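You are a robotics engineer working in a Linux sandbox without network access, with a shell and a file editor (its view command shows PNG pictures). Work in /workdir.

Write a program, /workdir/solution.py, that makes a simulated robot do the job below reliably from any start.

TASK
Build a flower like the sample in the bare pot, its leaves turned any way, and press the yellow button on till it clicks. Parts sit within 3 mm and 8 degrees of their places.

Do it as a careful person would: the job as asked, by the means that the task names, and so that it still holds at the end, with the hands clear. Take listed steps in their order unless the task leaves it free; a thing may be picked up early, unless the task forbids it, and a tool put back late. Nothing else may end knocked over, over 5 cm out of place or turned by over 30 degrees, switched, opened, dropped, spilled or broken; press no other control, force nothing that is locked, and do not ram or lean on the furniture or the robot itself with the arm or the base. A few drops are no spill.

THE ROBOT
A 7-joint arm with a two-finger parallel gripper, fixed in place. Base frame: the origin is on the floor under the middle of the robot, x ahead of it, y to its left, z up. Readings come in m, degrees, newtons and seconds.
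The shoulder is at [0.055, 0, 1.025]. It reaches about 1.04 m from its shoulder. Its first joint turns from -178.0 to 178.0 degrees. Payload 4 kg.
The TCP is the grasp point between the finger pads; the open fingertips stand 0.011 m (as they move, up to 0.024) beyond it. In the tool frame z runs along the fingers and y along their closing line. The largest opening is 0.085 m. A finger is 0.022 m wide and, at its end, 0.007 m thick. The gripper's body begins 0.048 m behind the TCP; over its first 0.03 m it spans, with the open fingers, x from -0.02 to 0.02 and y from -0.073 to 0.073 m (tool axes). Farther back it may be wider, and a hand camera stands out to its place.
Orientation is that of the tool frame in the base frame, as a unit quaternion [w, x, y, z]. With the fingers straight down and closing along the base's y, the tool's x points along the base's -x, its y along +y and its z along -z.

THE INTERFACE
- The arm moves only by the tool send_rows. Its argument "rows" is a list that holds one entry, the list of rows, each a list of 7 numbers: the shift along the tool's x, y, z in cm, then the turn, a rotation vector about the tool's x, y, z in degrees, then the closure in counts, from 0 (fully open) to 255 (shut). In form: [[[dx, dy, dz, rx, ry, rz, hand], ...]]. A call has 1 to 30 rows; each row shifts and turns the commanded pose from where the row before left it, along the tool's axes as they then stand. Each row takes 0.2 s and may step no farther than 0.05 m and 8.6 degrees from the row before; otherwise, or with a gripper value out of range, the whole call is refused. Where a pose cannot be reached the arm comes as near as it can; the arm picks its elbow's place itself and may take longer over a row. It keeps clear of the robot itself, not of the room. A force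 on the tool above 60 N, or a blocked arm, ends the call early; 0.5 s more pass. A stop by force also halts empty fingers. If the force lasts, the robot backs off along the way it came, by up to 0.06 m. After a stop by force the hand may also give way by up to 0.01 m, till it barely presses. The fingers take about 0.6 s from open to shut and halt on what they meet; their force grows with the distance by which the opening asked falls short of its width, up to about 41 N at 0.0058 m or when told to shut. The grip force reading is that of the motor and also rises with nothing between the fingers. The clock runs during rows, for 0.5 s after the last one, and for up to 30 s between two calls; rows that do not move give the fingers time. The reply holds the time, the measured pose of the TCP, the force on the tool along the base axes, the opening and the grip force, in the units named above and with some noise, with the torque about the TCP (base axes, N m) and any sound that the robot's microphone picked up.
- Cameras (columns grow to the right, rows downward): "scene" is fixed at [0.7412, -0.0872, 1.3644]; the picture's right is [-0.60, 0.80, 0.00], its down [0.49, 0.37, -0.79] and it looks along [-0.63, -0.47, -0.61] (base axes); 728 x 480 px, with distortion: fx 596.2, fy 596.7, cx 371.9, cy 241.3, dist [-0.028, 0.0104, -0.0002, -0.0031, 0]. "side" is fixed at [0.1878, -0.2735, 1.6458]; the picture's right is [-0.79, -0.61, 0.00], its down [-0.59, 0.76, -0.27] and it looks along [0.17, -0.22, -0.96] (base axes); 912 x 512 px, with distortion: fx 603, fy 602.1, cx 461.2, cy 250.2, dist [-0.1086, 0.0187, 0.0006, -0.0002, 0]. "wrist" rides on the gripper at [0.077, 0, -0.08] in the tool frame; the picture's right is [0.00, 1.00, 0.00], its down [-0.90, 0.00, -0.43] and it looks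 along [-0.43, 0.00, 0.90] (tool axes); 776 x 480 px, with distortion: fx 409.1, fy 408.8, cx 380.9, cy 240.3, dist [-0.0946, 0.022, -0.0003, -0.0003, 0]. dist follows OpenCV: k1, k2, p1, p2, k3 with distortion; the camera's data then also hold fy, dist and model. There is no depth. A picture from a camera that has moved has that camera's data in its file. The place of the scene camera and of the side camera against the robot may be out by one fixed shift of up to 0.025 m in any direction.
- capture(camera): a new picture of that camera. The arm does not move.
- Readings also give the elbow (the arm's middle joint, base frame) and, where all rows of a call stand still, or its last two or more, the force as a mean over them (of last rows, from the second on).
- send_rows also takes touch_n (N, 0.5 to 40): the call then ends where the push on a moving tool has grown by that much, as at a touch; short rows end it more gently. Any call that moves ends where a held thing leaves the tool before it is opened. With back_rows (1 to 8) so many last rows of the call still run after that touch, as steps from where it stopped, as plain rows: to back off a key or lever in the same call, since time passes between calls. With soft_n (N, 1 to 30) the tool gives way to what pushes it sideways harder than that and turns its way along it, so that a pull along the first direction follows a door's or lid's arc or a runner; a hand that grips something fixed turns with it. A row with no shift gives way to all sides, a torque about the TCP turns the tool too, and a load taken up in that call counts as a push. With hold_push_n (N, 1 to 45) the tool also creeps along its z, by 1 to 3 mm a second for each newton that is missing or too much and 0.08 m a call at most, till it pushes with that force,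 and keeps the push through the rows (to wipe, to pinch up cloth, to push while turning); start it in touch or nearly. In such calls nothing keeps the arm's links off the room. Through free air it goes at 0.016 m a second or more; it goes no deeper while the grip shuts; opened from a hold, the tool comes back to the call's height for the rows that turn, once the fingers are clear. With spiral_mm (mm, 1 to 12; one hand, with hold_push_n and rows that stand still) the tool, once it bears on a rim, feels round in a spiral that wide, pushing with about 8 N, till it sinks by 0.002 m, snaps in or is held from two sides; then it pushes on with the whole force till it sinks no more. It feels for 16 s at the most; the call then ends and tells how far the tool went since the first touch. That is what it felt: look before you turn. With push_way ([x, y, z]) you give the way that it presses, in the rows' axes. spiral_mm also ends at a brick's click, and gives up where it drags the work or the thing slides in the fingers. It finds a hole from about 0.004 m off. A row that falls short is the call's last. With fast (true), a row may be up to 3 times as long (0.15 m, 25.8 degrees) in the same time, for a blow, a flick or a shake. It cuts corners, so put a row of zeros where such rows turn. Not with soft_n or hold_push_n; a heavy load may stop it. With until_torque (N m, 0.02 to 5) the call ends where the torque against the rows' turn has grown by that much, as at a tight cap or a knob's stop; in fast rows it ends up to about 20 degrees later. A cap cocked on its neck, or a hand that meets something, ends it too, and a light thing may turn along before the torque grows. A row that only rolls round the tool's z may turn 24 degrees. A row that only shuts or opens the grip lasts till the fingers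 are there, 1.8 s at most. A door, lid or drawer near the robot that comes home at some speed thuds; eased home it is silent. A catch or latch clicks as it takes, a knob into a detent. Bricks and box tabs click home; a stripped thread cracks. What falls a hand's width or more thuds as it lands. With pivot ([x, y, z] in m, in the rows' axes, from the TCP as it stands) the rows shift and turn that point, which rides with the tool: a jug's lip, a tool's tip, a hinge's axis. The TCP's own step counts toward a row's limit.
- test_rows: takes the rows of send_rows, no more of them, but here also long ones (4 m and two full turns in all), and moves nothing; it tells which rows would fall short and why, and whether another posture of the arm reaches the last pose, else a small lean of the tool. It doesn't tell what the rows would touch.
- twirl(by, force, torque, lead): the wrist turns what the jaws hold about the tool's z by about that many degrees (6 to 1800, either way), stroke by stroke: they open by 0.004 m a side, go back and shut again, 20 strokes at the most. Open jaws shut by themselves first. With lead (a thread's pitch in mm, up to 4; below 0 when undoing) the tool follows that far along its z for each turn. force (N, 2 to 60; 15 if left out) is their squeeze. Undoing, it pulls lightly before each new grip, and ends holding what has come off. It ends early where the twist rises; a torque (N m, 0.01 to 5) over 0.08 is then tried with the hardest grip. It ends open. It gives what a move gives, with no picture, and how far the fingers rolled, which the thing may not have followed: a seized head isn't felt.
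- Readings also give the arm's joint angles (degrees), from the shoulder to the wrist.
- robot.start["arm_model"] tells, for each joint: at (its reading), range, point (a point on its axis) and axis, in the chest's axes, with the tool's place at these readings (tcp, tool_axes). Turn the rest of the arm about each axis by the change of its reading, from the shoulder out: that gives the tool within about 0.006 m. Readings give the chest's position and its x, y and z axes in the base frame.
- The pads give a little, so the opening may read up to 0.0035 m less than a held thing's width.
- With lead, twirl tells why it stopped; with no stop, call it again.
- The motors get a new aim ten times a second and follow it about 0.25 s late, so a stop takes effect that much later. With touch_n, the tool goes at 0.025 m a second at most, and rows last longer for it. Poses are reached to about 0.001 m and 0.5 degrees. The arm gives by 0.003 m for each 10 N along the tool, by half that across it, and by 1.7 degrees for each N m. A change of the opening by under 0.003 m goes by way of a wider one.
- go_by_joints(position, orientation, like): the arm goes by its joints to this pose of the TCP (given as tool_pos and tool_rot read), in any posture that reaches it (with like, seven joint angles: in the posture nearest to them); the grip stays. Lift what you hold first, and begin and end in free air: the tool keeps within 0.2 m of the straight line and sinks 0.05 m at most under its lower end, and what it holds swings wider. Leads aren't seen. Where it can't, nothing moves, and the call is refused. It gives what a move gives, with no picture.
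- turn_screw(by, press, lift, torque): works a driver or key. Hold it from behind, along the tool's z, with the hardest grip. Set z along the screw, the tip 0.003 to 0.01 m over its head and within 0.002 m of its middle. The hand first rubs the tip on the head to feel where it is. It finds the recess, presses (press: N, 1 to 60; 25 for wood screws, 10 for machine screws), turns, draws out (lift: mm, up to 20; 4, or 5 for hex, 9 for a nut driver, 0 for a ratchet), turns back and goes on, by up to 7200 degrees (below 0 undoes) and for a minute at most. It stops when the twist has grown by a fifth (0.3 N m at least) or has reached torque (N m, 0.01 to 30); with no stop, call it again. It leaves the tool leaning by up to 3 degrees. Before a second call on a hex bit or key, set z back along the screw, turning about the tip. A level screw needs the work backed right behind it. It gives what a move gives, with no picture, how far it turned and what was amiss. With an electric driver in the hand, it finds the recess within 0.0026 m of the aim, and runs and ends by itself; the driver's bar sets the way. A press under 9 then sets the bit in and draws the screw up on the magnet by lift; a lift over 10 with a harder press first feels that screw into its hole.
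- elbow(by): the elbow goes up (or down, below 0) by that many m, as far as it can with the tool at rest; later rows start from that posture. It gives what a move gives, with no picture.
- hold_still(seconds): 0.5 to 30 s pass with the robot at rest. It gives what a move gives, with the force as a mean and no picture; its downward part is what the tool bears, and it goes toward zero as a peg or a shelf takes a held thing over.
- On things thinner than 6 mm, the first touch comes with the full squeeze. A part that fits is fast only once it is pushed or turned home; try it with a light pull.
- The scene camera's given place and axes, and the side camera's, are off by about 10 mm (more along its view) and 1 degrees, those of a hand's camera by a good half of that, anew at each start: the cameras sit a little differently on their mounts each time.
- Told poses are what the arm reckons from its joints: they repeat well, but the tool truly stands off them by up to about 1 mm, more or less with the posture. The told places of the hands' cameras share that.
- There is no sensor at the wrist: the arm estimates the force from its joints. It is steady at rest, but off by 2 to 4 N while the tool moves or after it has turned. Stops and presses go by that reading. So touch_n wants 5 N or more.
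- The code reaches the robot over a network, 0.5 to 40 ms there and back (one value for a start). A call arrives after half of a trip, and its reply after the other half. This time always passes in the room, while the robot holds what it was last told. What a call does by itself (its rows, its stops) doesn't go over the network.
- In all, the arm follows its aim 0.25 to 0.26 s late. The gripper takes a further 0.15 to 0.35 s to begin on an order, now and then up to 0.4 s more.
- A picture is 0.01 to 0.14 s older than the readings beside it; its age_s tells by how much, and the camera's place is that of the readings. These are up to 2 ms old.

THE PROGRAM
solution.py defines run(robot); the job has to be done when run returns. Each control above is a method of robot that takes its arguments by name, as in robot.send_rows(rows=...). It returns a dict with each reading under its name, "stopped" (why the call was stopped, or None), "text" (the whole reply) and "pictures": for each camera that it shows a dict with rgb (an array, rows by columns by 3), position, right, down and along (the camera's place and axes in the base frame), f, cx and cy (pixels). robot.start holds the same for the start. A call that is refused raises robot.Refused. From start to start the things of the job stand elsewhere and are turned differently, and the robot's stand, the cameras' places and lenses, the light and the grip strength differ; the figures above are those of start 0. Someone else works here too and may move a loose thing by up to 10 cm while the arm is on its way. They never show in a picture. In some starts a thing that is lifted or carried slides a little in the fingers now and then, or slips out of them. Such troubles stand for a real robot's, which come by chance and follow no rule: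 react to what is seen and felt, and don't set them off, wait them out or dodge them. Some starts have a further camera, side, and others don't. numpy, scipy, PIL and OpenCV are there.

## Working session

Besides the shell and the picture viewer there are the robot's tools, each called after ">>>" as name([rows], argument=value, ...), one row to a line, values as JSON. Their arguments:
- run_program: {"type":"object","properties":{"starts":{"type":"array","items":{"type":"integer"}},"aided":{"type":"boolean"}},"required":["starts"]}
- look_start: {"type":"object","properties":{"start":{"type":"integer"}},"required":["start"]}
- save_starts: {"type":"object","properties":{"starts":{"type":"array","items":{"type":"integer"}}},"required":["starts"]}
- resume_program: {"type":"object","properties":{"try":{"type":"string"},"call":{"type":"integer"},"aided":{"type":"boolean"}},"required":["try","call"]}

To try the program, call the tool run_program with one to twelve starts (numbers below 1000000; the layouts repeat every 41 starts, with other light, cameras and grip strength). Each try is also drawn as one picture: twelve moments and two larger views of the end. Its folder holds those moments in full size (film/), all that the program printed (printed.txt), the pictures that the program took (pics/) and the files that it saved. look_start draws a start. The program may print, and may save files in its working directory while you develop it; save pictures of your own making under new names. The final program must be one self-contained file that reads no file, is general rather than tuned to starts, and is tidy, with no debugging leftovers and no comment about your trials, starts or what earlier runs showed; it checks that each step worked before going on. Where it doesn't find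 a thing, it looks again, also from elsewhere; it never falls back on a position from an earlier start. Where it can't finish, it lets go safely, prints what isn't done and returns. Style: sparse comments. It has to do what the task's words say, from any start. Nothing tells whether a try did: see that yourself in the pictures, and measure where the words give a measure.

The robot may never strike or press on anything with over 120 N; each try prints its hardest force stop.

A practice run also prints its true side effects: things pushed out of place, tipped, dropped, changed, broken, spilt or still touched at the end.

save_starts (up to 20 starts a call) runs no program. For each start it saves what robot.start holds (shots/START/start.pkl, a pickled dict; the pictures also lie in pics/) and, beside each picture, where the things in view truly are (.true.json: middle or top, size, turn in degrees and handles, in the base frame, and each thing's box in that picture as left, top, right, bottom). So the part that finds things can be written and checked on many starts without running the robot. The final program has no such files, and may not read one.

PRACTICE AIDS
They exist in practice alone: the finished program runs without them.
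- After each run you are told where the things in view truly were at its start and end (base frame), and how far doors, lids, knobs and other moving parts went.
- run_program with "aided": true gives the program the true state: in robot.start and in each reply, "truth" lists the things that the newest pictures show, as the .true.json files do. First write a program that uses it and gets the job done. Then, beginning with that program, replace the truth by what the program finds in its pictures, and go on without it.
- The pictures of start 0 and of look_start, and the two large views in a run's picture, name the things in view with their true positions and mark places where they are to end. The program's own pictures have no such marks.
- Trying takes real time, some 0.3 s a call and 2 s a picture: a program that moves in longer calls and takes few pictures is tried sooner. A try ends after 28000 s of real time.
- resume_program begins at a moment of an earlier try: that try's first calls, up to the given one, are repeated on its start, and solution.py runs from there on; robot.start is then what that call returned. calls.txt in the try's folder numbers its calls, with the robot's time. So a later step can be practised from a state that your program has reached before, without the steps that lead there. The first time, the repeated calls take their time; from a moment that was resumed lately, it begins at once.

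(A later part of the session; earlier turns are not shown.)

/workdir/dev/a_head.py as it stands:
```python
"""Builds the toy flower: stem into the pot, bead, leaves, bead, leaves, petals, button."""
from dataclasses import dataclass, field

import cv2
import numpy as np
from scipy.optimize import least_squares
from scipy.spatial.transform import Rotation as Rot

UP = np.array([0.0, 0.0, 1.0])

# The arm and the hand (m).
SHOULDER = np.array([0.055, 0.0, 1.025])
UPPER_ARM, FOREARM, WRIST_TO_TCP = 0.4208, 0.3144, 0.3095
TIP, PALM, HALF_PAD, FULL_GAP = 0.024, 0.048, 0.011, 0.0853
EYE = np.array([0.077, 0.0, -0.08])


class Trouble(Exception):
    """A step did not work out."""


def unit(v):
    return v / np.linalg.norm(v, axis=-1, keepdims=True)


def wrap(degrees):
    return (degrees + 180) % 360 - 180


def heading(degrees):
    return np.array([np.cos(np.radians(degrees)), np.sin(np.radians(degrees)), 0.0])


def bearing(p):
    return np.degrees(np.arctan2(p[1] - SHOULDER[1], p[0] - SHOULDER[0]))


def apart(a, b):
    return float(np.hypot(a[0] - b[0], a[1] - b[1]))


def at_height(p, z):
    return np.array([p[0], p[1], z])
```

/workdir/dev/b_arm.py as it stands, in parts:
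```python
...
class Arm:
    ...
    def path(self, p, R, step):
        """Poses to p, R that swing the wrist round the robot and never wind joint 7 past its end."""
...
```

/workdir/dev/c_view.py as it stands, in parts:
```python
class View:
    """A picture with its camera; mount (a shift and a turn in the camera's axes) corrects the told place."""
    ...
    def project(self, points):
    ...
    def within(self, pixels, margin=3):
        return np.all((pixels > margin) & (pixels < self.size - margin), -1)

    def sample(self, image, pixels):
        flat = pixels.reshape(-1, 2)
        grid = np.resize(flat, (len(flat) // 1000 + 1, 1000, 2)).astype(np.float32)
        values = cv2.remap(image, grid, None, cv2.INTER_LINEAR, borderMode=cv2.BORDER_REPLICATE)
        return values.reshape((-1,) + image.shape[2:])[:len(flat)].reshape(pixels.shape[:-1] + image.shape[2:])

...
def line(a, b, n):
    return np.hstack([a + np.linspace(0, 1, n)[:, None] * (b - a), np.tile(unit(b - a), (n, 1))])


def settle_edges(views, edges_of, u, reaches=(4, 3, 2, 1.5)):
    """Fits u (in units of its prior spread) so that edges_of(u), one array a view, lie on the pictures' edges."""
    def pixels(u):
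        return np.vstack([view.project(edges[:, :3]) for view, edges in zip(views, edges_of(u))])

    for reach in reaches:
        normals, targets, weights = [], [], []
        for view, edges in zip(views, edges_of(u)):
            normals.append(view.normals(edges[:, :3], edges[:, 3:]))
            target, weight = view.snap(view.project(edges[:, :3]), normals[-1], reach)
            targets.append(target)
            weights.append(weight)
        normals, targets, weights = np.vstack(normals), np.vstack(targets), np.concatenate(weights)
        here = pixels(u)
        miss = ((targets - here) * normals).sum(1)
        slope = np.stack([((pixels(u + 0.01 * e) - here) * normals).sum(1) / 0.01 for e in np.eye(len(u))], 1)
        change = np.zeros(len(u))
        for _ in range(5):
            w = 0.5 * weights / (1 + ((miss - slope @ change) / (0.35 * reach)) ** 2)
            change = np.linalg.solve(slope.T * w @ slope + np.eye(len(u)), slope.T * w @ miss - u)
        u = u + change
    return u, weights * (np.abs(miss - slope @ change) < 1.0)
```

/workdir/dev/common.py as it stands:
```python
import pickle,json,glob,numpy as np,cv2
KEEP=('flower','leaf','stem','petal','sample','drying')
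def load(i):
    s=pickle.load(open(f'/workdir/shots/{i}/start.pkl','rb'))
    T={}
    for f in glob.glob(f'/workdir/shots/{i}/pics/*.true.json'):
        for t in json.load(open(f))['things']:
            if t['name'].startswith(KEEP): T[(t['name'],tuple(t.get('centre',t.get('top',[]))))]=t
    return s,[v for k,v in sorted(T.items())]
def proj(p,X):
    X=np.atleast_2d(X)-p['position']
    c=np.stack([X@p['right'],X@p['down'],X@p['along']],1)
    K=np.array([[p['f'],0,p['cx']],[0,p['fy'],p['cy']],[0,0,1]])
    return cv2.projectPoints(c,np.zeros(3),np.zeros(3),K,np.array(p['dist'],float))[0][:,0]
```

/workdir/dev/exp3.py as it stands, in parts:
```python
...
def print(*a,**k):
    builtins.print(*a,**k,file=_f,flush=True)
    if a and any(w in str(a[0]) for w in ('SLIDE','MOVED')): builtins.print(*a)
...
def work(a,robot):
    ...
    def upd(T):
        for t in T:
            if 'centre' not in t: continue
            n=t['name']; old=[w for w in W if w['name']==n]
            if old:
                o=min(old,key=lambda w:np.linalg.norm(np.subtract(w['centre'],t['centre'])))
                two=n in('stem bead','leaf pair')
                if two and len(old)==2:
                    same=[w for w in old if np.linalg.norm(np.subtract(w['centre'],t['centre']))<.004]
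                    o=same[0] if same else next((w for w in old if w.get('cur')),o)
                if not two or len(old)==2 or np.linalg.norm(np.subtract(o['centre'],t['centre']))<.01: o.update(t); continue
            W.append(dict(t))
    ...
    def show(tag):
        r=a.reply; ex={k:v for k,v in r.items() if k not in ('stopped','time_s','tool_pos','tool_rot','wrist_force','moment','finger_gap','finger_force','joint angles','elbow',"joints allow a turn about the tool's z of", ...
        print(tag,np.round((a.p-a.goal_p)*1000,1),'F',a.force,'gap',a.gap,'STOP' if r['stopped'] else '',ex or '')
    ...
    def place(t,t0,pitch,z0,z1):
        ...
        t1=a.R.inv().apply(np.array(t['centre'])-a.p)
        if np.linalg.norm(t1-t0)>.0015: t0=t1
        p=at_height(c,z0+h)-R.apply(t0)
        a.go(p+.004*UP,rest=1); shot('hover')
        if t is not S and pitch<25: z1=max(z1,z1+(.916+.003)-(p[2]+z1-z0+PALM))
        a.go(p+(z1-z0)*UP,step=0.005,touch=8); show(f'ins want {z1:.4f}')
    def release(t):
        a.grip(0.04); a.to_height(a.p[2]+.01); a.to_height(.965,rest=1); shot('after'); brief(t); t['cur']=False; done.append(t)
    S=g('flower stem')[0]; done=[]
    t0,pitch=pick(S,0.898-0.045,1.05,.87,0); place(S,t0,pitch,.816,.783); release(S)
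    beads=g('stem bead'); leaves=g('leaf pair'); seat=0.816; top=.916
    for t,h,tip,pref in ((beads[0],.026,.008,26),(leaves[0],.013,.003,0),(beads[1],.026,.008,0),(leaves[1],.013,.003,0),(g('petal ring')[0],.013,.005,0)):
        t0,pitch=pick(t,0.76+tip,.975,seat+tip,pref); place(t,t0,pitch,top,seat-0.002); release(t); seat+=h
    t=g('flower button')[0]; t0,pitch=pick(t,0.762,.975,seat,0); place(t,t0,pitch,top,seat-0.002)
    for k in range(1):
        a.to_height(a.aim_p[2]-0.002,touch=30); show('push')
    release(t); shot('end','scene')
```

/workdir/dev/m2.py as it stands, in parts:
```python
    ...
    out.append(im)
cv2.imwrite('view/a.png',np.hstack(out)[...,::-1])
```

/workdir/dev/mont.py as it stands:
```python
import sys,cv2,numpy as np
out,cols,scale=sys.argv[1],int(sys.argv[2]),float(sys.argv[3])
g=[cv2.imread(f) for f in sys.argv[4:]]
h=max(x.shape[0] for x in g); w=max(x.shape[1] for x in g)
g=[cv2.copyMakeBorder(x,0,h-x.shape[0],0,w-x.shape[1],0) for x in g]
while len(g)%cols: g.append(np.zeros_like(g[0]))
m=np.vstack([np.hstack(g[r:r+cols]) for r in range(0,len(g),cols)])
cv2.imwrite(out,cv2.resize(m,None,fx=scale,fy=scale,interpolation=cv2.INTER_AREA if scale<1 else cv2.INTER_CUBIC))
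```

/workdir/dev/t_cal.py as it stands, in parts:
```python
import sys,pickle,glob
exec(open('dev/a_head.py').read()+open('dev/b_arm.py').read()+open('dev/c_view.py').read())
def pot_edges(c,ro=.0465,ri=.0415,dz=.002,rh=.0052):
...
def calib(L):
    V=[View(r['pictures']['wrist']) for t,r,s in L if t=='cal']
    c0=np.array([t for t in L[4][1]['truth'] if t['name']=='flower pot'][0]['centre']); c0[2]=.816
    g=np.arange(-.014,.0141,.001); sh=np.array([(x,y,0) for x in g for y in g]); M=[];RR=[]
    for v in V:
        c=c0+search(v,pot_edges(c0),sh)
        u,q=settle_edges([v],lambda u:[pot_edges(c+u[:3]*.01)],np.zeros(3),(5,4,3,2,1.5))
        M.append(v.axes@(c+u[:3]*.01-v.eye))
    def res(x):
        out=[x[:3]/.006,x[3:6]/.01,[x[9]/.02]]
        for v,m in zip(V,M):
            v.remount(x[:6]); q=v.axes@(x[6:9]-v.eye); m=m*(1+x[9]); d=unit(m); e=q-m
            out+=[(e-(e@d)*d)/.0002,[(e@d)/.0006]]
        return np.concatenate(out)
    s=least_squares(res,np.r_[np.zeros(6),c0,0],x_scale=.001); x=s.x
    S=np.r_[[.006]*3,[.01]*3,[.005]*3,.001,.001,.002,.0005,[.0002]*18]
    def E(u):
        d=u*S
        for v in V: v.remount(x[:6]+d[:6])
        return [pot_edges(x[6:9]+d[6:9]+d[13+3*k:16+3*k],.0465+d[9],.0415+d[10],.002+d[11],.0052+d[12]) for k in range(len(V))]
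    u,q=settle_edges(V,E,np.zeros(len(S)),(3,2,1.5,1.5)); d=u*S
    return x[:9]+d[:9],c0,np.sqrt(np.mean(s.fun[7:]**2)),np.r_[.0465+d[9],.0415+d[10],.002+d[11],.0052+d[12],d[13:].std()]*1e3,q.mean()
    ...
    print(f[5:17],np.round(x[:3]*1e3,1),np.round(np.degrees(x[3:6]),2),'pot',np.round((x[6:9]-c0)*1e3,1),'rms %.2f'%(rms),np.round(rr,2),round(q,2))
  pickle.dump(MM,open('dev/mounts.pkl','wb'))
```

```bash
cd /workdir; cat > dev/t_col.py <<'E'
import sys,pickle,glob; sys.path.insert(0,'dev')
from common import load
exec(open('dev/a_head.py').read()+open('dev/b_arm.py').read()+open('dev/c_view.py').read())
MM=pickle.load(open('dev/mounts.pkl','rb'))
S={}
def add(n,v,P):
    px=v.project(np.array(P)); ok=v.within(px)&(px[:,1]<300)
    if ok.any(): S.setdefault(n,[]).append(v.sample(v.rgb,px[ok]))
for run,x in MM.items():
    L=pickle.load(open(f'runs/{run}/log.pkl','rb'))
    for tag,r,_ in L[1:10]:
        v=View(r['pictures']['wrist'],x[:6])
        for t in r['truth']:
            if 'centre' not in t: continue
            c=np.array(t['centre']); n=t['name']; ring=lambda R,z,k=8:[at_height(c,z)+R*heading(a) for a in np.arange(k)*360/k]
            if n=='stem bead': add('bead',v,ring(.0085,.786))
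            if n=='leaf pair': add('leaf',v,[at_height(c,.766)+heading(t['yaw'])*s*.027+heading(t['yaw']+90)*q*.005 for s in(1,-1) for q in (1,-1)])
            if n=='petal ring': add('ring',v,ring(.01,.773)); add('ring',v,[at_height(c,.766)+.028*heading(t['yaw']+60*k) for k in range(6)])
            if n=='flower button': add('button',v,ring(.007,.772)+ring(.0,.772,1)); add('table',v,ring(.028,.76))
            if n=='flower pot': add('rim',v,ring(.044,.818)); add('soil',v,ring(.025,.816))
            if n=='flower stem': add('stem',v,[at_height(c,z) for z in (.81,.84,.87)])
im=np.full((900,1500,3),255,np.uint8)
col=dict(bead=(60,90,0),leaf=(0,200,0),ring=(255,0,255),button=(0,200,255),table=(128,128,128),rim=(0,0,255),soil=(0,60,120),stem=(255,200,0))
for n,s in S.items():
    s=np.vstack(s)+8; a=np.log(s[:,0]/s[:,1]); b=np.log(s[:,2]/s[:,1])
    for x,y in zip(a,b): cv2.circle(im,(int(750+x*600),int(200-y*400)),2,col[n],-1)
for x in np.arange(-1,1.1,.2): cv2.line(im,(int(750+x*600),0),(int(750+x*600),900),(220,220,220)); cv2.putText(im,'%.1f'%x,(int(750+x*600),12),0,.4,0)
for y in np.arange(-1.6,.5,.2): cv2.line(im,(0,int(200-y*400)),(1500,int(200-y*400)),(220,220,220)); cv2.putText(im,'%.1f'%y,(0,int(200-y*400)),0,.4,0)
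cv2.imwrite('view/a.png',im)
E
python dev/t_col.py; python dev/mont.py view/b.png 6 0.36 $(for i in $(seq 0 35); do ls shots/$i/pics/*wrist.png; done)
```

```text
(no output)
```

View /workdir/view/a.png

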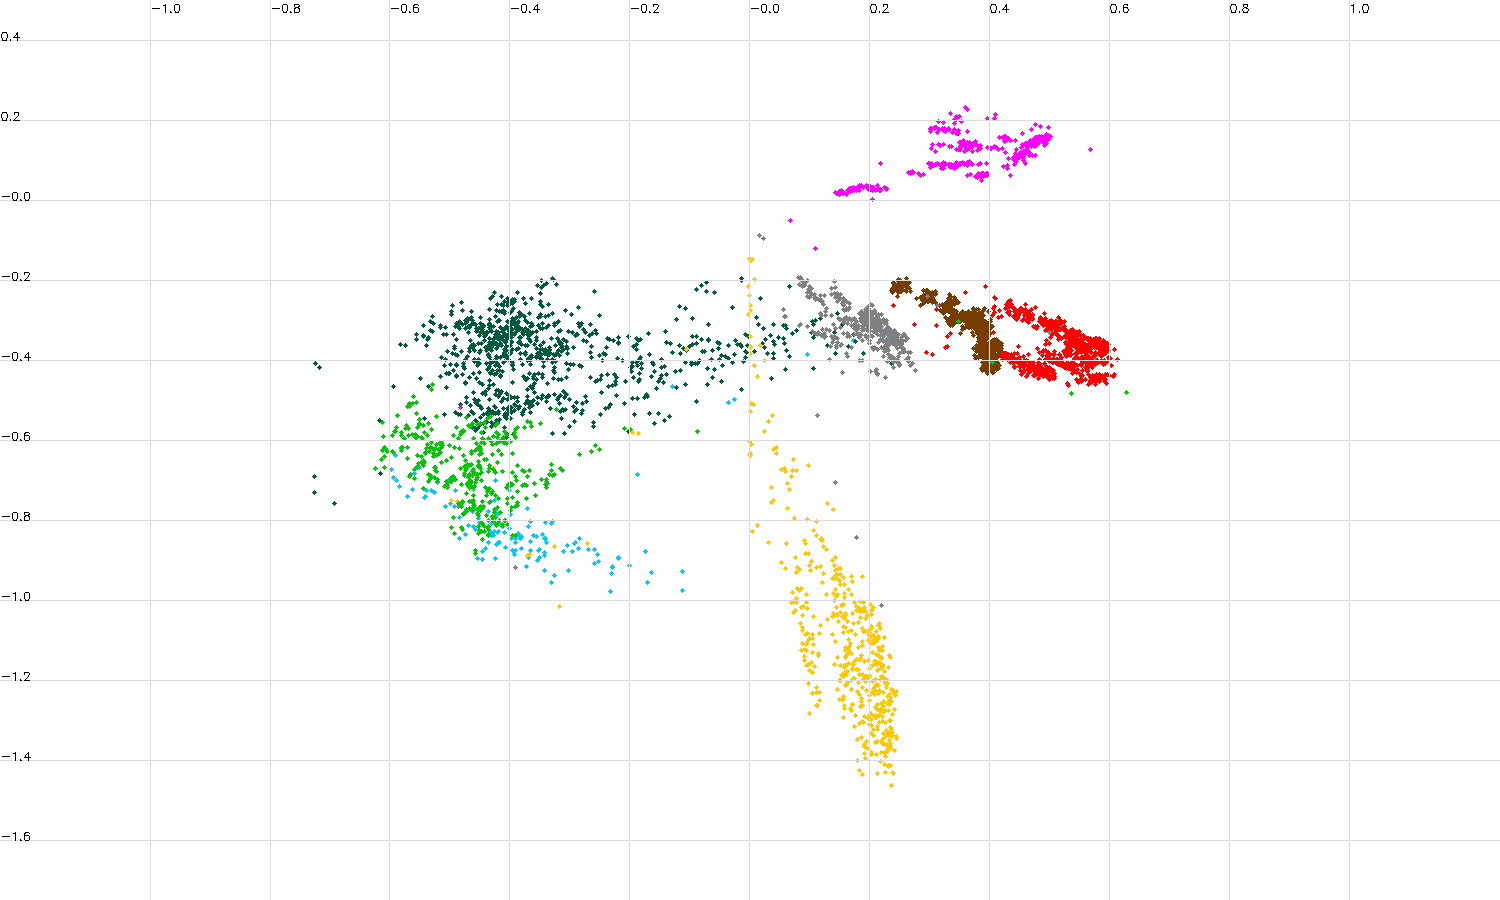

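View /workdir/view/b.png

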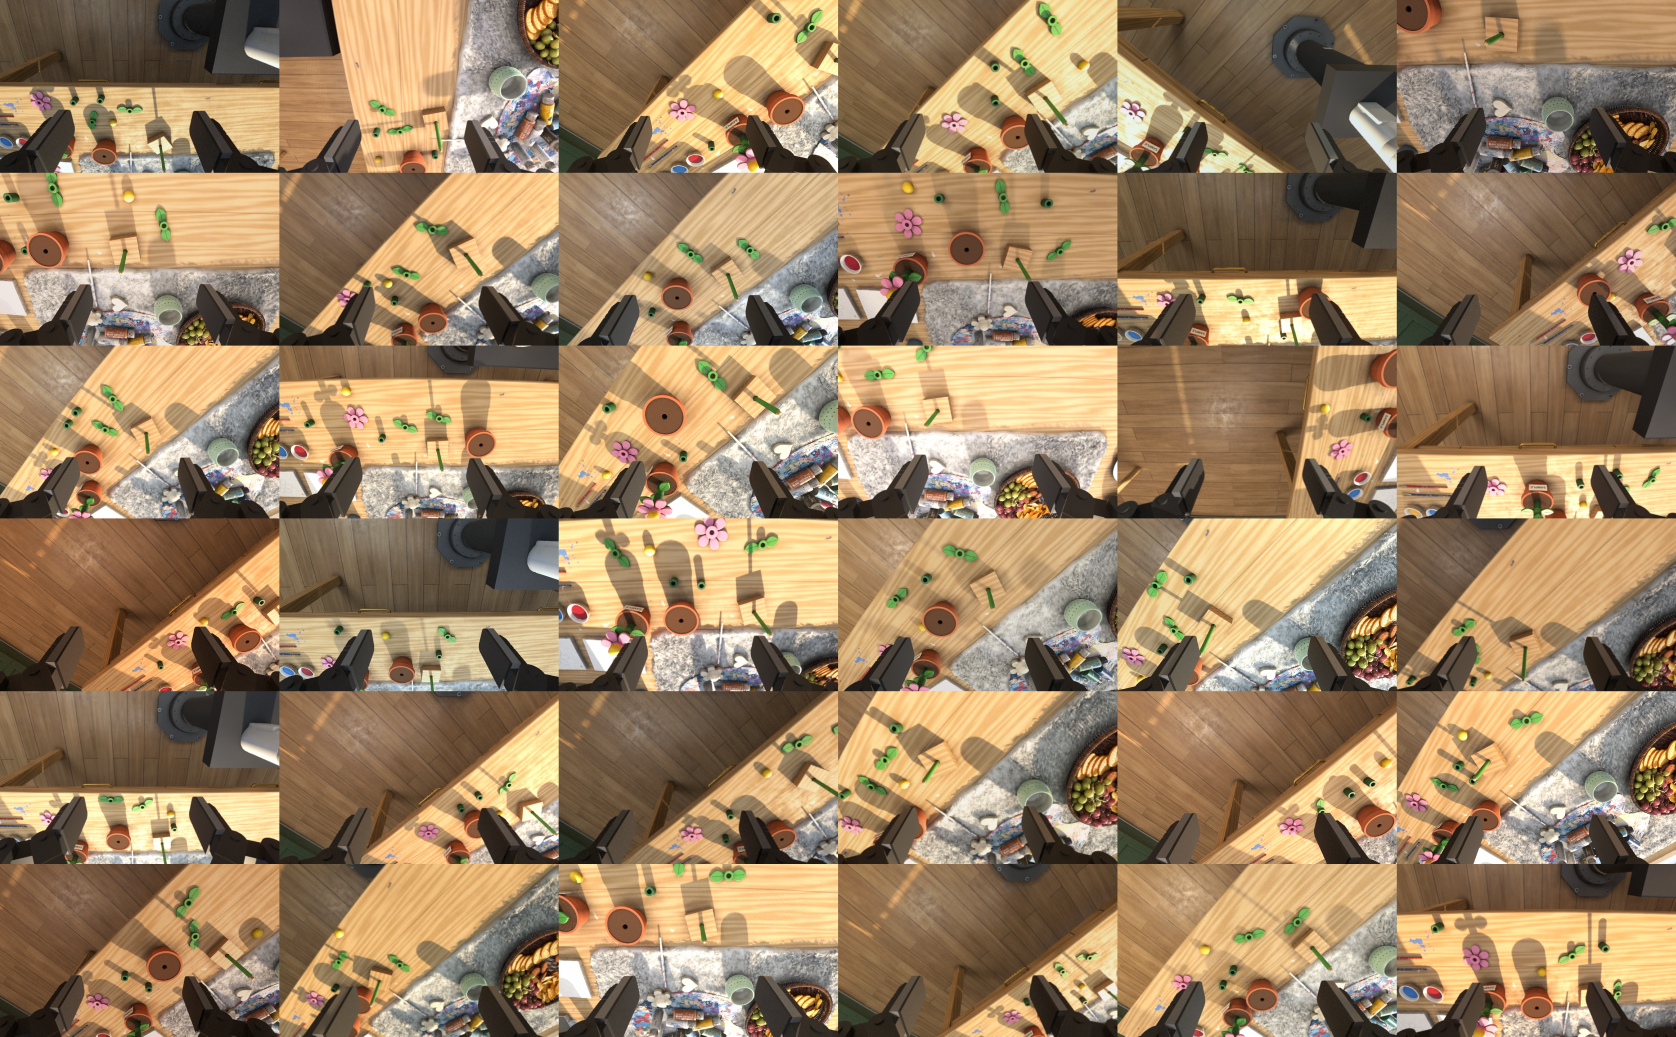

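```bash
cd /workdir; cat > dev/t_shape.py <<'E'
import sys,pickle,glob; sys.path.insert(0,'dev')
exec(open('dev/a_head.py').read()+open('dev/b_arm.py').read()+open('dev/c_view.py').read())
MM=pickle.load(open('dev/mounts.pkl','rb'))
def ramp(x,a,b): return np.clip((x-a)/(b-a),0,1)
g=np.arange(-.05,.0501,.00025); X,Y=np.meshgrid(g,g)
out=[]
for name in ('leaf pair','petal ring'):
  VV=[]
  for run in ('013_start9','011_start8','013_start58'):
    x=MM[run]; L=pickle.load(open(f'runs/{run}/log.pkl','rb'))
    for tag,r,_ in L[1:]:
        if 'wrist' not in r['pictures']: continue
        for t in r['truth']:
            if t['name']==name and t.get('foot_top_z',[0])[0]==.76 and tag!='shut':
                v=View(r['pictures']['wrist'],x[:6]); c=np.array(t['centre']); px=v.project(c)
                if v.within(px,60) and px[1]<260 and np.linalg.norm(c-v.eye)<.36:
                    s=np.log(v.rgb+8); a=s[...,0]-s[...,1]; b=s[...,2]-s[...,1]
                    m=ramp(-a,-.05,.3) if name[0]=='l' else ramp(b,-.2,.05)
                    v.rgb=None
                    VV.append((v,m.astype(np.float32),at_height(c,.76),t['yaw']))
  print(name,len(VV))
  def stack(z0,sl,k=1):
    o=[]
    for v,m,c,yaw in VV:
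        x,y=X[::k,::k],Y[::k,::k]
        P=c+x[...,None]*heading(yaw)+y[...,None]*heading(yaw+90)+UP*(z0+sl*((np.abs(x) if name[0]=='l' else np.hypot(x,y))-.03))[...,None]
        o.append(v.sample(m,v.project(P)))
    return np.array(o)
  best=[]
  for z0 in np.arange(.001,.012,.001):
    row=[]
    for sl in (-.1,0,.1,.2,.3):
        s=stack(z0,sl,4); w=np.hypot(X,Y)[::4,::4]>.022; e=np.abs(s-np.median(s,0)).mean(0)[w].mean(); row.append(e); best.append((e,z0,sl))
    print(round(z0,3),np.round(np.array(row)*1000,1))
  e,z0,sl=min(best); m=np.median(stack(z0,sl),0)
  im=cv2.cvtColor(cv2.resize((m*255).astype(np.uint8),None,fx=2,fy=2),cv2.COLOR_GRAY2BGR)
  for k in range(0,801,80): cv2.line(im,(k,0),(k,801),(0,0,255)); cv2.line(im,(0,k),(801,k),(0,0,255))
  out.append(im)
  print([(round(x*1000),round(m[max(0,200-56):200+57,int(round(200+x/.00025))].sum()*.125,1)) for x in np.arange(.010,.047,.002)])
cv2.imwrite('view/a.png',np.hstack(out))
E
python dev/t_shape.py; ls runs/006_start9/pics | head -50
```

```text
leaf pair 21
0.001 [11.6 10.5 10.4 11.4 13.1]
0.002 [ 9.6  9.   9.5 10.9 12.8]
0.003 [ 8.8  8.7  9.6 11.2 13.2]
0.004 [ 9.7 10.  10.9 12.3 14.1]
0.005 [11.7 12.3 13.1 14.1 15.6]
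0.006 [14.3 14.9 15.7 16.5 17.6]
0.007 [17.  17.7 18.4 19.2 19.9]
0.008 [19.9 20.6 21.2 21.9 22.5]
0.009 [22.8 23.4 24.  24.6 25.2]
0.01 [25.7 26.3 26.8 27.3 27.8]
0.011 [28.6 29.1 29.6 30.  30.3]
[(10, np.float32(7.0)), (12, np.float32(7.0)), (14, np.float32(8.2)), (16, np.float32(9.7)), (18, np.float32(10.9)), (20, np.float32(11.9)), (22, np.float32(12.6)), (24, np.float32(13.0)), (26, np.float32(13.1)), (28, np.float32(13.1)), (30, np.float32(12.6)), (32, np.float32(11.9)), (34, np.float32(10.8)), (36, np.float32(9.5)), (38, np.float32(7.8)), (40, np.float32(5.9)), (42, np.float32(3.8)), (44, np.float32(1.0)), (46, np.float32(0.0))]
petal ring 15
0.001 [13.7 13.8 14.1 14.8 15.8]
0.002 [14.3 14.6 15.3 16.3 17.5]
0.003 [15.5 16.1 17.1 18.2 19.5]
0.004 [17.4 18.2 19.3 20.5 21.8]
0.005 [19.6 20.7 21.8 23.  24.2]
0.006 [22.2 23.2 24.4 25.5 26.8]
0.007 [24.8 25.8 26.9 28.1 29.3]
0.008 [27.3 28.4 29.5 30.6 31.8]
0.009 [29.8 30.9 32.  33.2 34.3]
0.01 [32.3 33.3 34.4 35.6 36.8]
0.011 [34.7 35.7 36.8 37.9 39.1]
[(10, np.float32(14.1)), (12, np.float32(14.1)), (14, np.float32(14.1)), (16, np.float32(14.1)), (18, np.float32(13.6)), (20, np.float32(12.7)), (22, np.float32(11.7)), (24, np.float32(11.7)), (26, np.float32(11.9)), (28, np.float32(12.1)), (30, np.float32(12.1)), (32, np.float32(11.8)), (34, np.float32(11.3)), (36, np.float32(10.4)), (38, np.float32(9.1)), (40, np.float32(7.0)), (42, np.float32(2.4)), (44, np.float32(0.0)), (46, np.float32(0.0))]
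000_scene.json
000_scene.png
000_side.json
000_side.png
000_wrist.json
000_wrist.png
002_wrist.json
002_wrist.png
006_wrist.json
006_wrist.png
011_wrist.json
011_wrist.png
016_wrist.json
016_wrist.png
020_wrist.json
020_wrist.png
025_wrist.json
025_wrist.png
030_wrist.json
030_wrist.png
034_wrist.json
034_wrist.png
036_wrist.json
036_wrist.png
038_wrist.json
038_wrist.png
040_wrist.json
040_wrist.png
043_wrist.json
043_wrist.png
046_wrist.json
046_wrist.png
```

View /workdir/view/a.png

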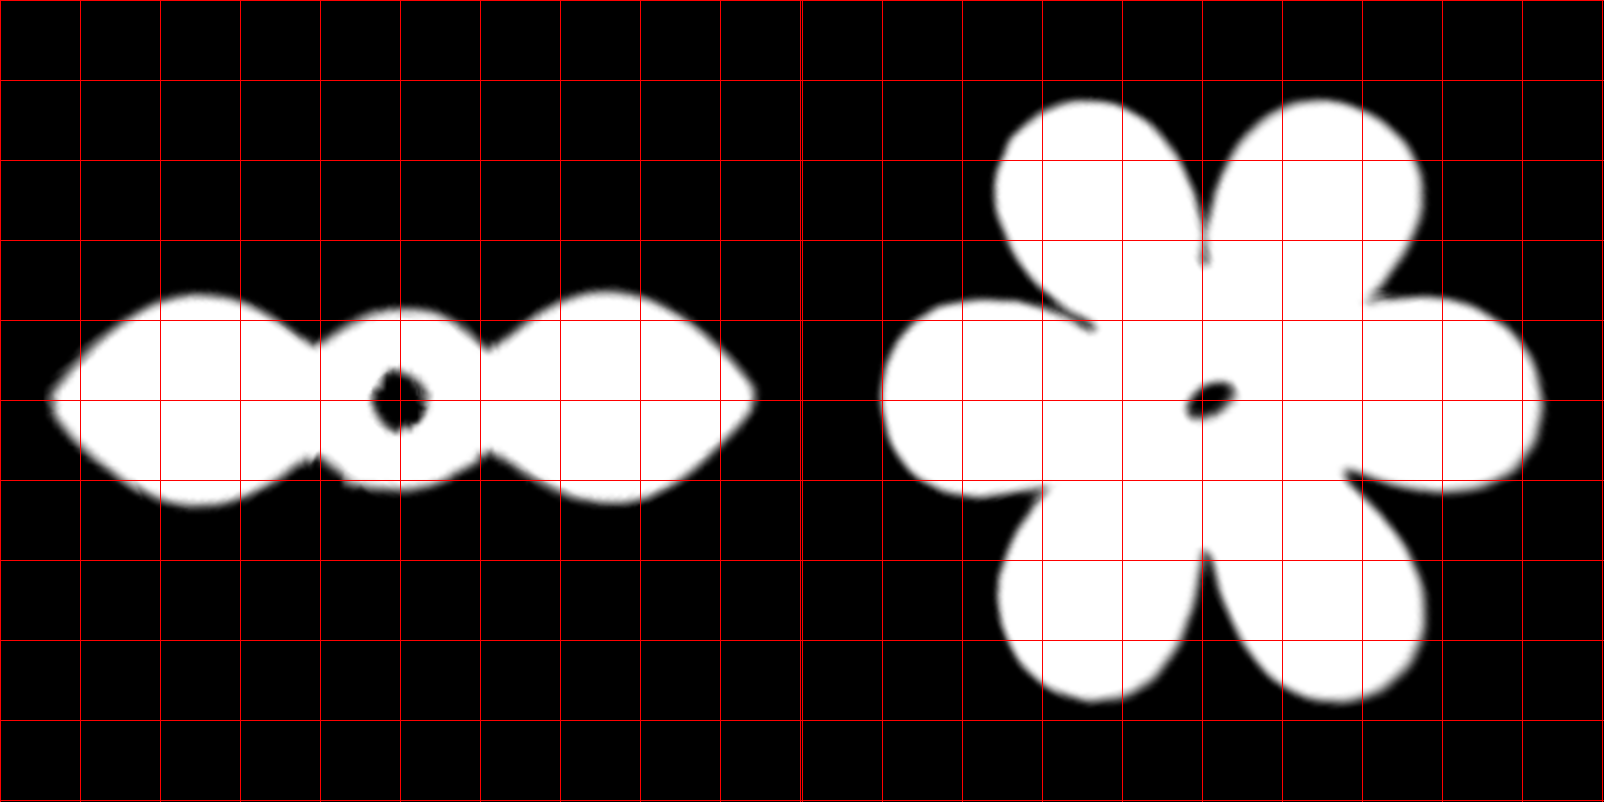

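```bash
cd /workdir; cat > dev/c_view.py <<'E'


def ramp(x, low, high):
    return np.clip((x - low) / (high - low), 0, 1)


class View:
    """A picture with its camera; mount (a shift and a turn in the camera's axes) corrects the told place."""

    def __init__(self, picture, mount=np.zeros(6)):
        self.told = np.array(picture["position"]), np.array([picture[k] for k in ("right", "down", "along")])
        self.focus = np.array([picture["f"], picture.get("fy", picture["f"])])
        self.middle = np.array([picture["cx"], picture["cy"]])
        self.dist = np.array(picture.get("dist", np.zeros(5)), float)
        self.rgb = cv2.GaussianBlur(picture["rgb"].astype(np.float32), (0, 0), 0.7)
        self.size = np.array(self.rgb.shape[1::-1])
        self.free = np.ones(self.rgb.shape[:2], np.float32)
        r, g, b = cv2.split(np.log(self.rgb + 8))
        red, blue = r - g, b - g
        self.colour = {"red": red,
                       "green": ramp(-red, 0.0, 0.25) * ramp(-blue, 0.03, 0.15),
                       "pink": ramp(blue, -0.14, 0.0) * ramp(red, 0.05, 0.15),
                       "yellow": ramp(-blue - red, 0.25, 0.6) * ramp(red, -0.2, -0.05)}
        self.remount(mount)

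    def remount(self, mount):
        eye, axes = self.told
        self.eye = eye + mount[:3] @ axes
        self.axes = Rot.from_rotvec(mount[3:]).as_matrix().T @ axes

    def project(self, points):
        q = (points - self.eye) @ self.axes.T
        depth = np.maximum(q[..., 2], 1e-3)
        x, y = np.clip(q[..., 0] / depth, -1.6, 1.6), np.clip(q[..., 1] / depth, -1.6, 1.6)
        k1, k2, p1, p2, k3 = self.dist
        r2 = x * x + y * y
        scale = 1 + r2 * (k1 + r2 * (k2 + r2 * k3))
        return np.stack([x * scale + 2 * p1 * x * y + p2 * (r2 + 2 * x * x),
                         y * scale + 2 * p2 * x * y + p1 * (r2 + 2 * y * y)], -1) * self.focus + self.middle

    def on_plane(self, pixels, z):
        flat = ((np.asarray(pixels, float) - self.middle) / self.focus).reshape(-1, 1, 2)
        rays = np.c_[cv2.undistortPoints(flat, np.eye(3), self.dist)[:, 0], np.ones(len(flat))] @ self.axes
        points = self.eye + rays * (z - self.eye[2]) / np.minimum(rays[:, 2:], -1e-3)
        return points.reshape(np.shape(pixels)[:-1] + (3,))

    def within(self, pixels, margin=3):
        return np.all((pixels > margin) & (pixels < self.size - margin), -1)

    def sample(self, image, pixels):
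        flat = pixels.reshape(-1, 2)
        grid = np.resize(flat, (len(flat) // 1000 + 1, 1000, 2)).astype(np.float32)
        values = cv2.remap(image, grid, None, cv2.INTER_LINEAR, borderMode=cv2.BORDER_REPLICATE)
        return values.reshape((-1,) + image.shape[2:])[:len(flat)].reshape(pixels.shape[:-1] + image.shape[2:])

    def shows(self, points):
        pixels = self.project(points)
        return self.within(pixels) & (self.sample(self.free, pixels) > 0.5)

    def draw(self, image, pieces, value, corner=(0, 0), grow=0):
        """Fills the outlines of convex pieces."""
        for piece in pieces:
            hull = cv2.convexHull(np.round(16 * (self.project(piece) - corner)).astype(np.int32))
            cv2.fillConvexPoly(image, hull, value, shift=4)
            if grow:
                cv2.polylines(image, [hull], True, value, 2 * grow, shift=4)

    def normals(self, points, tangents):
        along = unit(self.project(points + 1e-4 * tangents) - self.project(points) + 1e-9)
        return along[..., ::-1] * [1, -1]

    def contrast(self, pixels, normals, reach=1.3):
        """From 0 to 1: how clearly an edge runs through each pixel, across its normal."""
        a, b = (self.sample(self.rgb, pixels + side * reach * normals) for side in (1, -1))
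        step = np.linalg.norm(a - b, axis=-1) / ((a + b).mean(-1) / 2 + 25)
        return step / (step + 0.18) * self.within(pixels)

    def snap(self, pixels, normals, reach):
        """The nearest clear edge along each normal, and its weight."""
        offsets = np.arange(-reach - 1.5, reach + 1.6, 0.5)
        profile = self.sample(self.rgb, pixels[:, None] + offsets[:, None] * normals[:, None])
        step = np.linalg.norm(profile[:, 4:] - profile[:, :-4], axis=-1) / (profile.mean((1, 2))[:, None] + 25)
        left, peak, right = step[:, :-2], step[:, 1:-1], step[:, 2:]
        offsets = offsets[3:-3]
        merit = np.where((peak >= left) & (peak > right), peak / (peak + 0.18), 0)
        merit = merit * np.exp(-0.5 * (offsets / reach) ** 2)
        k = np.arange(len(pixels)), merit.argmax(1)
        found = merit[k] > 0
        shift = offsets[k[1]] + 0.25 * found * (right[k] - left[k]) / np.maximum(2 * peak[k] - left[k] - right[k], 1e-6)
        weight = ramp(peak[k], 0.03, 0.18) * found * self.within(pixels, reach + 3)
        return pixels + shift[:, None] * normals, weight


def settle_edges(views, edges_of, u, reaches=(4, 3, 2, 1.5)):
    """Fits u (in units of its prior spread) so that edges_of(u), one array a view, lie on the pictures' edges."""
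    def pixels(u):
        return np.vstack([view.project(edges[:, :3]) for view, edges in zip(views, edges_of(u))])

    for reach in reaches:
        normals, targets, weights = [], [], []
        for view, edges in zip(views, edges_of(u)):
            normals.append(view.normals(edges[:, :3], edges[:, 3:]))
            target, weight = view.snap(view.project(edges[:, :3]), normals[-1], reach)
            targets.append(target)
            weights.append(weight)
        normals, targets, weights = np.vstack(normals), np.vstack(targets), np.concatenate(weights)
        here = pixels(u)
        miss = ((targets - here) * normals).sum(1)
        slope = np.stack([((pixels(u + 0.01 * e) - here) * normals).sum(1) / 0.01 for e in np.eye(len(u))], 1)
        change = np.zeros(len(u))
        for _ in range(5):
            w = 0.5 * weights / (1 + ((miss - slope @ change) / (0.35 * reach)) ** 2)
            change = np.linalg.solve(slope.T * w @ slope + np.eye(len(u)), slope.T * w @ miss - u)
        u = u + change
    return u, weights * (np.abs(miss - slope @ change) < 1.0)
E
cat > dev/d_parts.py <<'E'


def circle(radius, z, n=40):
    turn = np.arange(n) * 2 * np.pi / n
    return np.c_[radius * np.cos(turn), radius * np.sin(turn), np.full(n, z)]


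def circle_edge(radius, z, n=40):
    """Points of a circle, each with its tangent."""
    return np.c_[circle(radius, z, n), np.cross(UP, circle(1.0, 0.0, n))]


def turned(profile):
    return np.vstack([circle(radius, z) for radius, z in profile])


class Shape:
    """Convex pieces round the part's middle, from a turned profile and flat blades given in mm."""

    def __init__(self, colour, profile, bore=0.0, blades=0, blade=(), peg=()):
        self.colour, self.bore, self.blades = colour, bore / 1000, blades
        self.radius = max(r for r, z in profile) / 1000
        self.height = max(z for r, z in [*profile, *peg]) / 1000
        self.span = max([self.radius] + [x / 1000 for x, y in blade])
        flat = np.array([(x, side * y, z) for x, y in blade for side in (1, -1) for z in (0.5, 3.5)])
        pieces = [turned(profile)] + [Rot.from_euler("z", 360 * k / blades, True).apply(flat) for k in range(blades)]
        self.pieces = [piece / 1000 - self.height / 2 * UP for piece in pieces]
        self.peg = [turned(peg) / 1000 - self.height / 2 * UP] if peg else []


SHAPES = {
    "stem": Shape("green", [(4.0, 0), (5, 1), (5, 121), (4, 122)], peg=[(3, 122), (3, 129.3), (2.3, 130)]),
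    "bead": Shape("green", [(10, 0), (10.8, 0.8), (10.8, 25.2), (10, 26)], bore=5.4),
    "leaves": Shape("green", [(10, 0), (10.8, 0.8), (10.8, 12.2), (10, 13)], bore=5.4, blades=2,
                    blade=[(9, 4.5), (14, 8), (18, 10.5), (22, 12.2), (26, 12.8), (30, 12.3), (34, 10.5), (38, 7.5),
                           (42, 3.4), (44.2, 0)]),
    "petals": Shape("pink", [(13.2, 0), (14, 0.8), (14, 12.2), (13.2, 13)], bore=5.4, blades=6,
                    blade=[(12, 4), (18, 8.2), (23, 10.3), (28, 11.3), (32, 11), (36, 9.3), (39, 6.3), (40.6, 2.8),
                           (41, 0)]),
    "button": Shape("yellow", [(12.2, 0), (13, 0.8), (13, 8), (12.4, 10.6), (10.9, 13.3), (8.5, 15.5), (5, 17.2),
                               (1, 18)]),
}


@dataclass(eq=False)
class Part:
    kind: str
    p: np.ndarray
    R: Rot
    score: float = 0.0

    @property
    def shape(self):
        return SHAPES[self.kind]

    @property
    def axis(self):
        return self.R.apply(UP)

    @property
    def foot(self):
        return self.p - self.axis * self.shape.height / 2

    def pieces(self, peg=False):
        return [self.p + self.R.apply(piece) for piece in self.shape.pieces + (self.shape.peg if peg else [])]

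    def moved(self, move):
        return Part(self.kind, self.p + move[:3], Rot.from_rotvec(move[3:]) * self.R, self.score)

    def edges(self, view):
        """Points and tangents of the outline, and of the end face that the view shows."""
        pieces, shape, found = self.pieces(peg=True), self.shape, []
        hulls = [cv2.convexHull(view.project(piece).astype(np.float32), returnPoints=False)[:, 0] for piece in pieces]
        outlines = [view.project(piece[hull]).astype(np.float32) for piece, hull in zip(pieces, hulls)]
        facing = np.sign((view.eye - self.p) @ self.axis)
        foremost = 0 if facing > 0 and shape.blades else len(pieces) - 1 if facing > 0 and shape.peg else None
        for k, (piece, hull) in enumerate(zip(pieces, hulls)):
            corners = piece[np.r_[hull, hull[0]]]
            run = np.r_[0, np.cumsum(np.linalg.norm(np.diff(view.project(corners), axis=0), axis=1) + 1e-6)]
            stations = np.linspace(0, run[-1], max(int(run[-1] / 4), 16), endpoint=False)
            points = np.stack([np.interp(stations, run, corners[:, i]) for i in range(3)], 1)
            tangents = unit(np.roll(points, -1, 0) - np.roll(points, 1, 0))
            bare = [k == foremost or all(cv2.pointPolygonTest(other, tuple(pixel), True) < -1
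                                         for j, other in enumerate(outlines) if j != k)
                    for pixel in view.project(points).tolist()]
            found.append(np.c_[points, tangents][bare])
        circles = [(shape.bore + 0.0004, shape.height / 2 - 0.0006), (shape.radius - 0.0004, shape.height / 2 - 0.0004)]
        for radius, z in circles[:2 * bool(shape.bore)]:
            edge = circle_edge(radius, facing * z)
            edge = np.c_[self.p + self.R.apply(edge[:, :3]), self.R.apply(edge[:, 3:])]
            found.append(edge[[cv2.pointPolygonTest(outlines[0], tuple(pixel), True) > 2.5
                               for pixel in view.project(edge[:, :3]).tolist()]])
        found = np.vstack(found)
        return found[view.shows(found[:, :3])]


def finger_pieces(gap):
    """The fingers and their links as convex pieces, in the tool's axes."""
    g, tip = gap / 2, TIP - 0.013 * (gap / FULL_GAP) ** 2
    knuckle = 0.036 + 0.3 * g
    spans = [[(0.011, g, g + 0.008, tip), (0.011, g, g + 0.008, tip - 0.038)],
             [(0.011, g + 0.006, g + 0.014, tip - 0.006), (0.014, g + 0.003, g + 0.024, tip - 0.042)],
             [(0.018, g + 0.003, g + 0.024, tip - 0.036), (0.018, 0.006, knuckle, -0.07)],
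             [(0.014, g + 0.012, g + 0.03, tip - 0.036), (0.014, g + 0.03, g + 0.056, -0.05)]]
    return [np.array([(sx * x, side * y, z) for x, y0, y1, z in span for y in (y0, y1) for sx in (1, -1)])
            for span in spans for side in (1, -1)]
E
cat > dev/lib.py <<'E'
import sys,pickle,glob,os,time; sys.path.insert(0,'/workdir/dev')
for _f in ('a_head','b_arm','c_view','d_parts','e_find'):
    if os.path.exists(f'/workdir/dev/{_f}.py'): exec(compile(open(f'/workdir/dev/{_f}.py').read(),_f,'exec'))
MM=pickle.load(open('/workdir/dev/mounts.pkl','rb'))
NAMES={'flower stem':'stem','stem bead':'bead','leaf pair':'leaves','petal ring':'petals','flower button':'button'}
def pose(r):
    w,x,y,z=r['tool_rot']; return np.array(r['tool_pos']),Rot.from_quat([x,y,z,w])
def wview(e,mount,mask=True):
    v=View(e[1]['pictures']['wrist'],mount); p,R=pose(e[2])
    if mask: v.draw(v.free,[p+R.apply(q) for q in finger_pieces(e[2]['finger_gap'])],0)
    return v
def true_parts(T): return [Part(NAMES[t['name']],np.array(t['centre']),Rot.from_euler('z',t['yaw'],True)) for t in T if t['name'] in NAMES and 'centre' in t]
def canvas(v,s=1): return cv2.resize(np.clip(v.rgb[...,::-1],0,255).astype(np.uint8),None,fx=s,fy=s,interpolation=cv2.INTER_CUBIC)
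def dots(im,px,s=1,col=(0,0,255)):
    for q in px: cv2.circle(im,tuple(np.round(((q+.5)*s-.5)*4).astype(int).tolist()),4 if s>1 else 2,col,-1,shift=2)
def sheet(g,cols,out,scale=1):
    g=list(g); h=max(x.shape[0] for x in g); w=max(x.shape[1] for x in g)
    g=[cv2.copyMakeBorder(x,0,h-x.shape[0],0,w-x.shape[1],0) for x in g]
    while len(g)%cols: g.append(np.zeros_like(g[0]))
    m=np.vstack([np.hstack(g[r:r+cols]) for r in range(0,len(g),cols)])
    cv2.imwrite(out,m if scale==1 else cv2.resize(m,None,fx=scale,fy=scale,interpolation=cv2.INTER_AREA))
def crop(im,c,h):
    im=cv2.copyMakeBorder(im,h,h,h,h,0); x,y=int(c[0]),int(c[1]); return im[y:y+2*h,x:x+2*h].copy()
def log(run): return pickle.load(open(f'/workdir/runs/{run}/log.pkl','rb'))
E
cat > dev/t_ov.py <<'E'
exec(open('/workdir/dev/lib.py').read())
g=[]
for run,ks in (('013_start9',(1,29,23)),('013_start3',(2,11,13))):
    L=log(run)
    for k in ks:
        v=wview(L[k],MM[run][:6]); im=canvas(v)
        cs,_=cv2.findContours((v.free<.5).astype(np.uint8),cv2.RETR_LIST,cv2.CHAIN_APPROX_NONE); cv2.drawContours(im,cs,-1,(255,255,0),1)
        for t in true_parts(L[k][1]['truth']): dots(im,v.project(t.edges(v)[:,:3]))
        g.append(im)
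sheet(g,2,'view/a.png')
E
python dev/t_ov.py
```

```text
a_head:23: RuntimeWarning: invalid value encountered in divide
```

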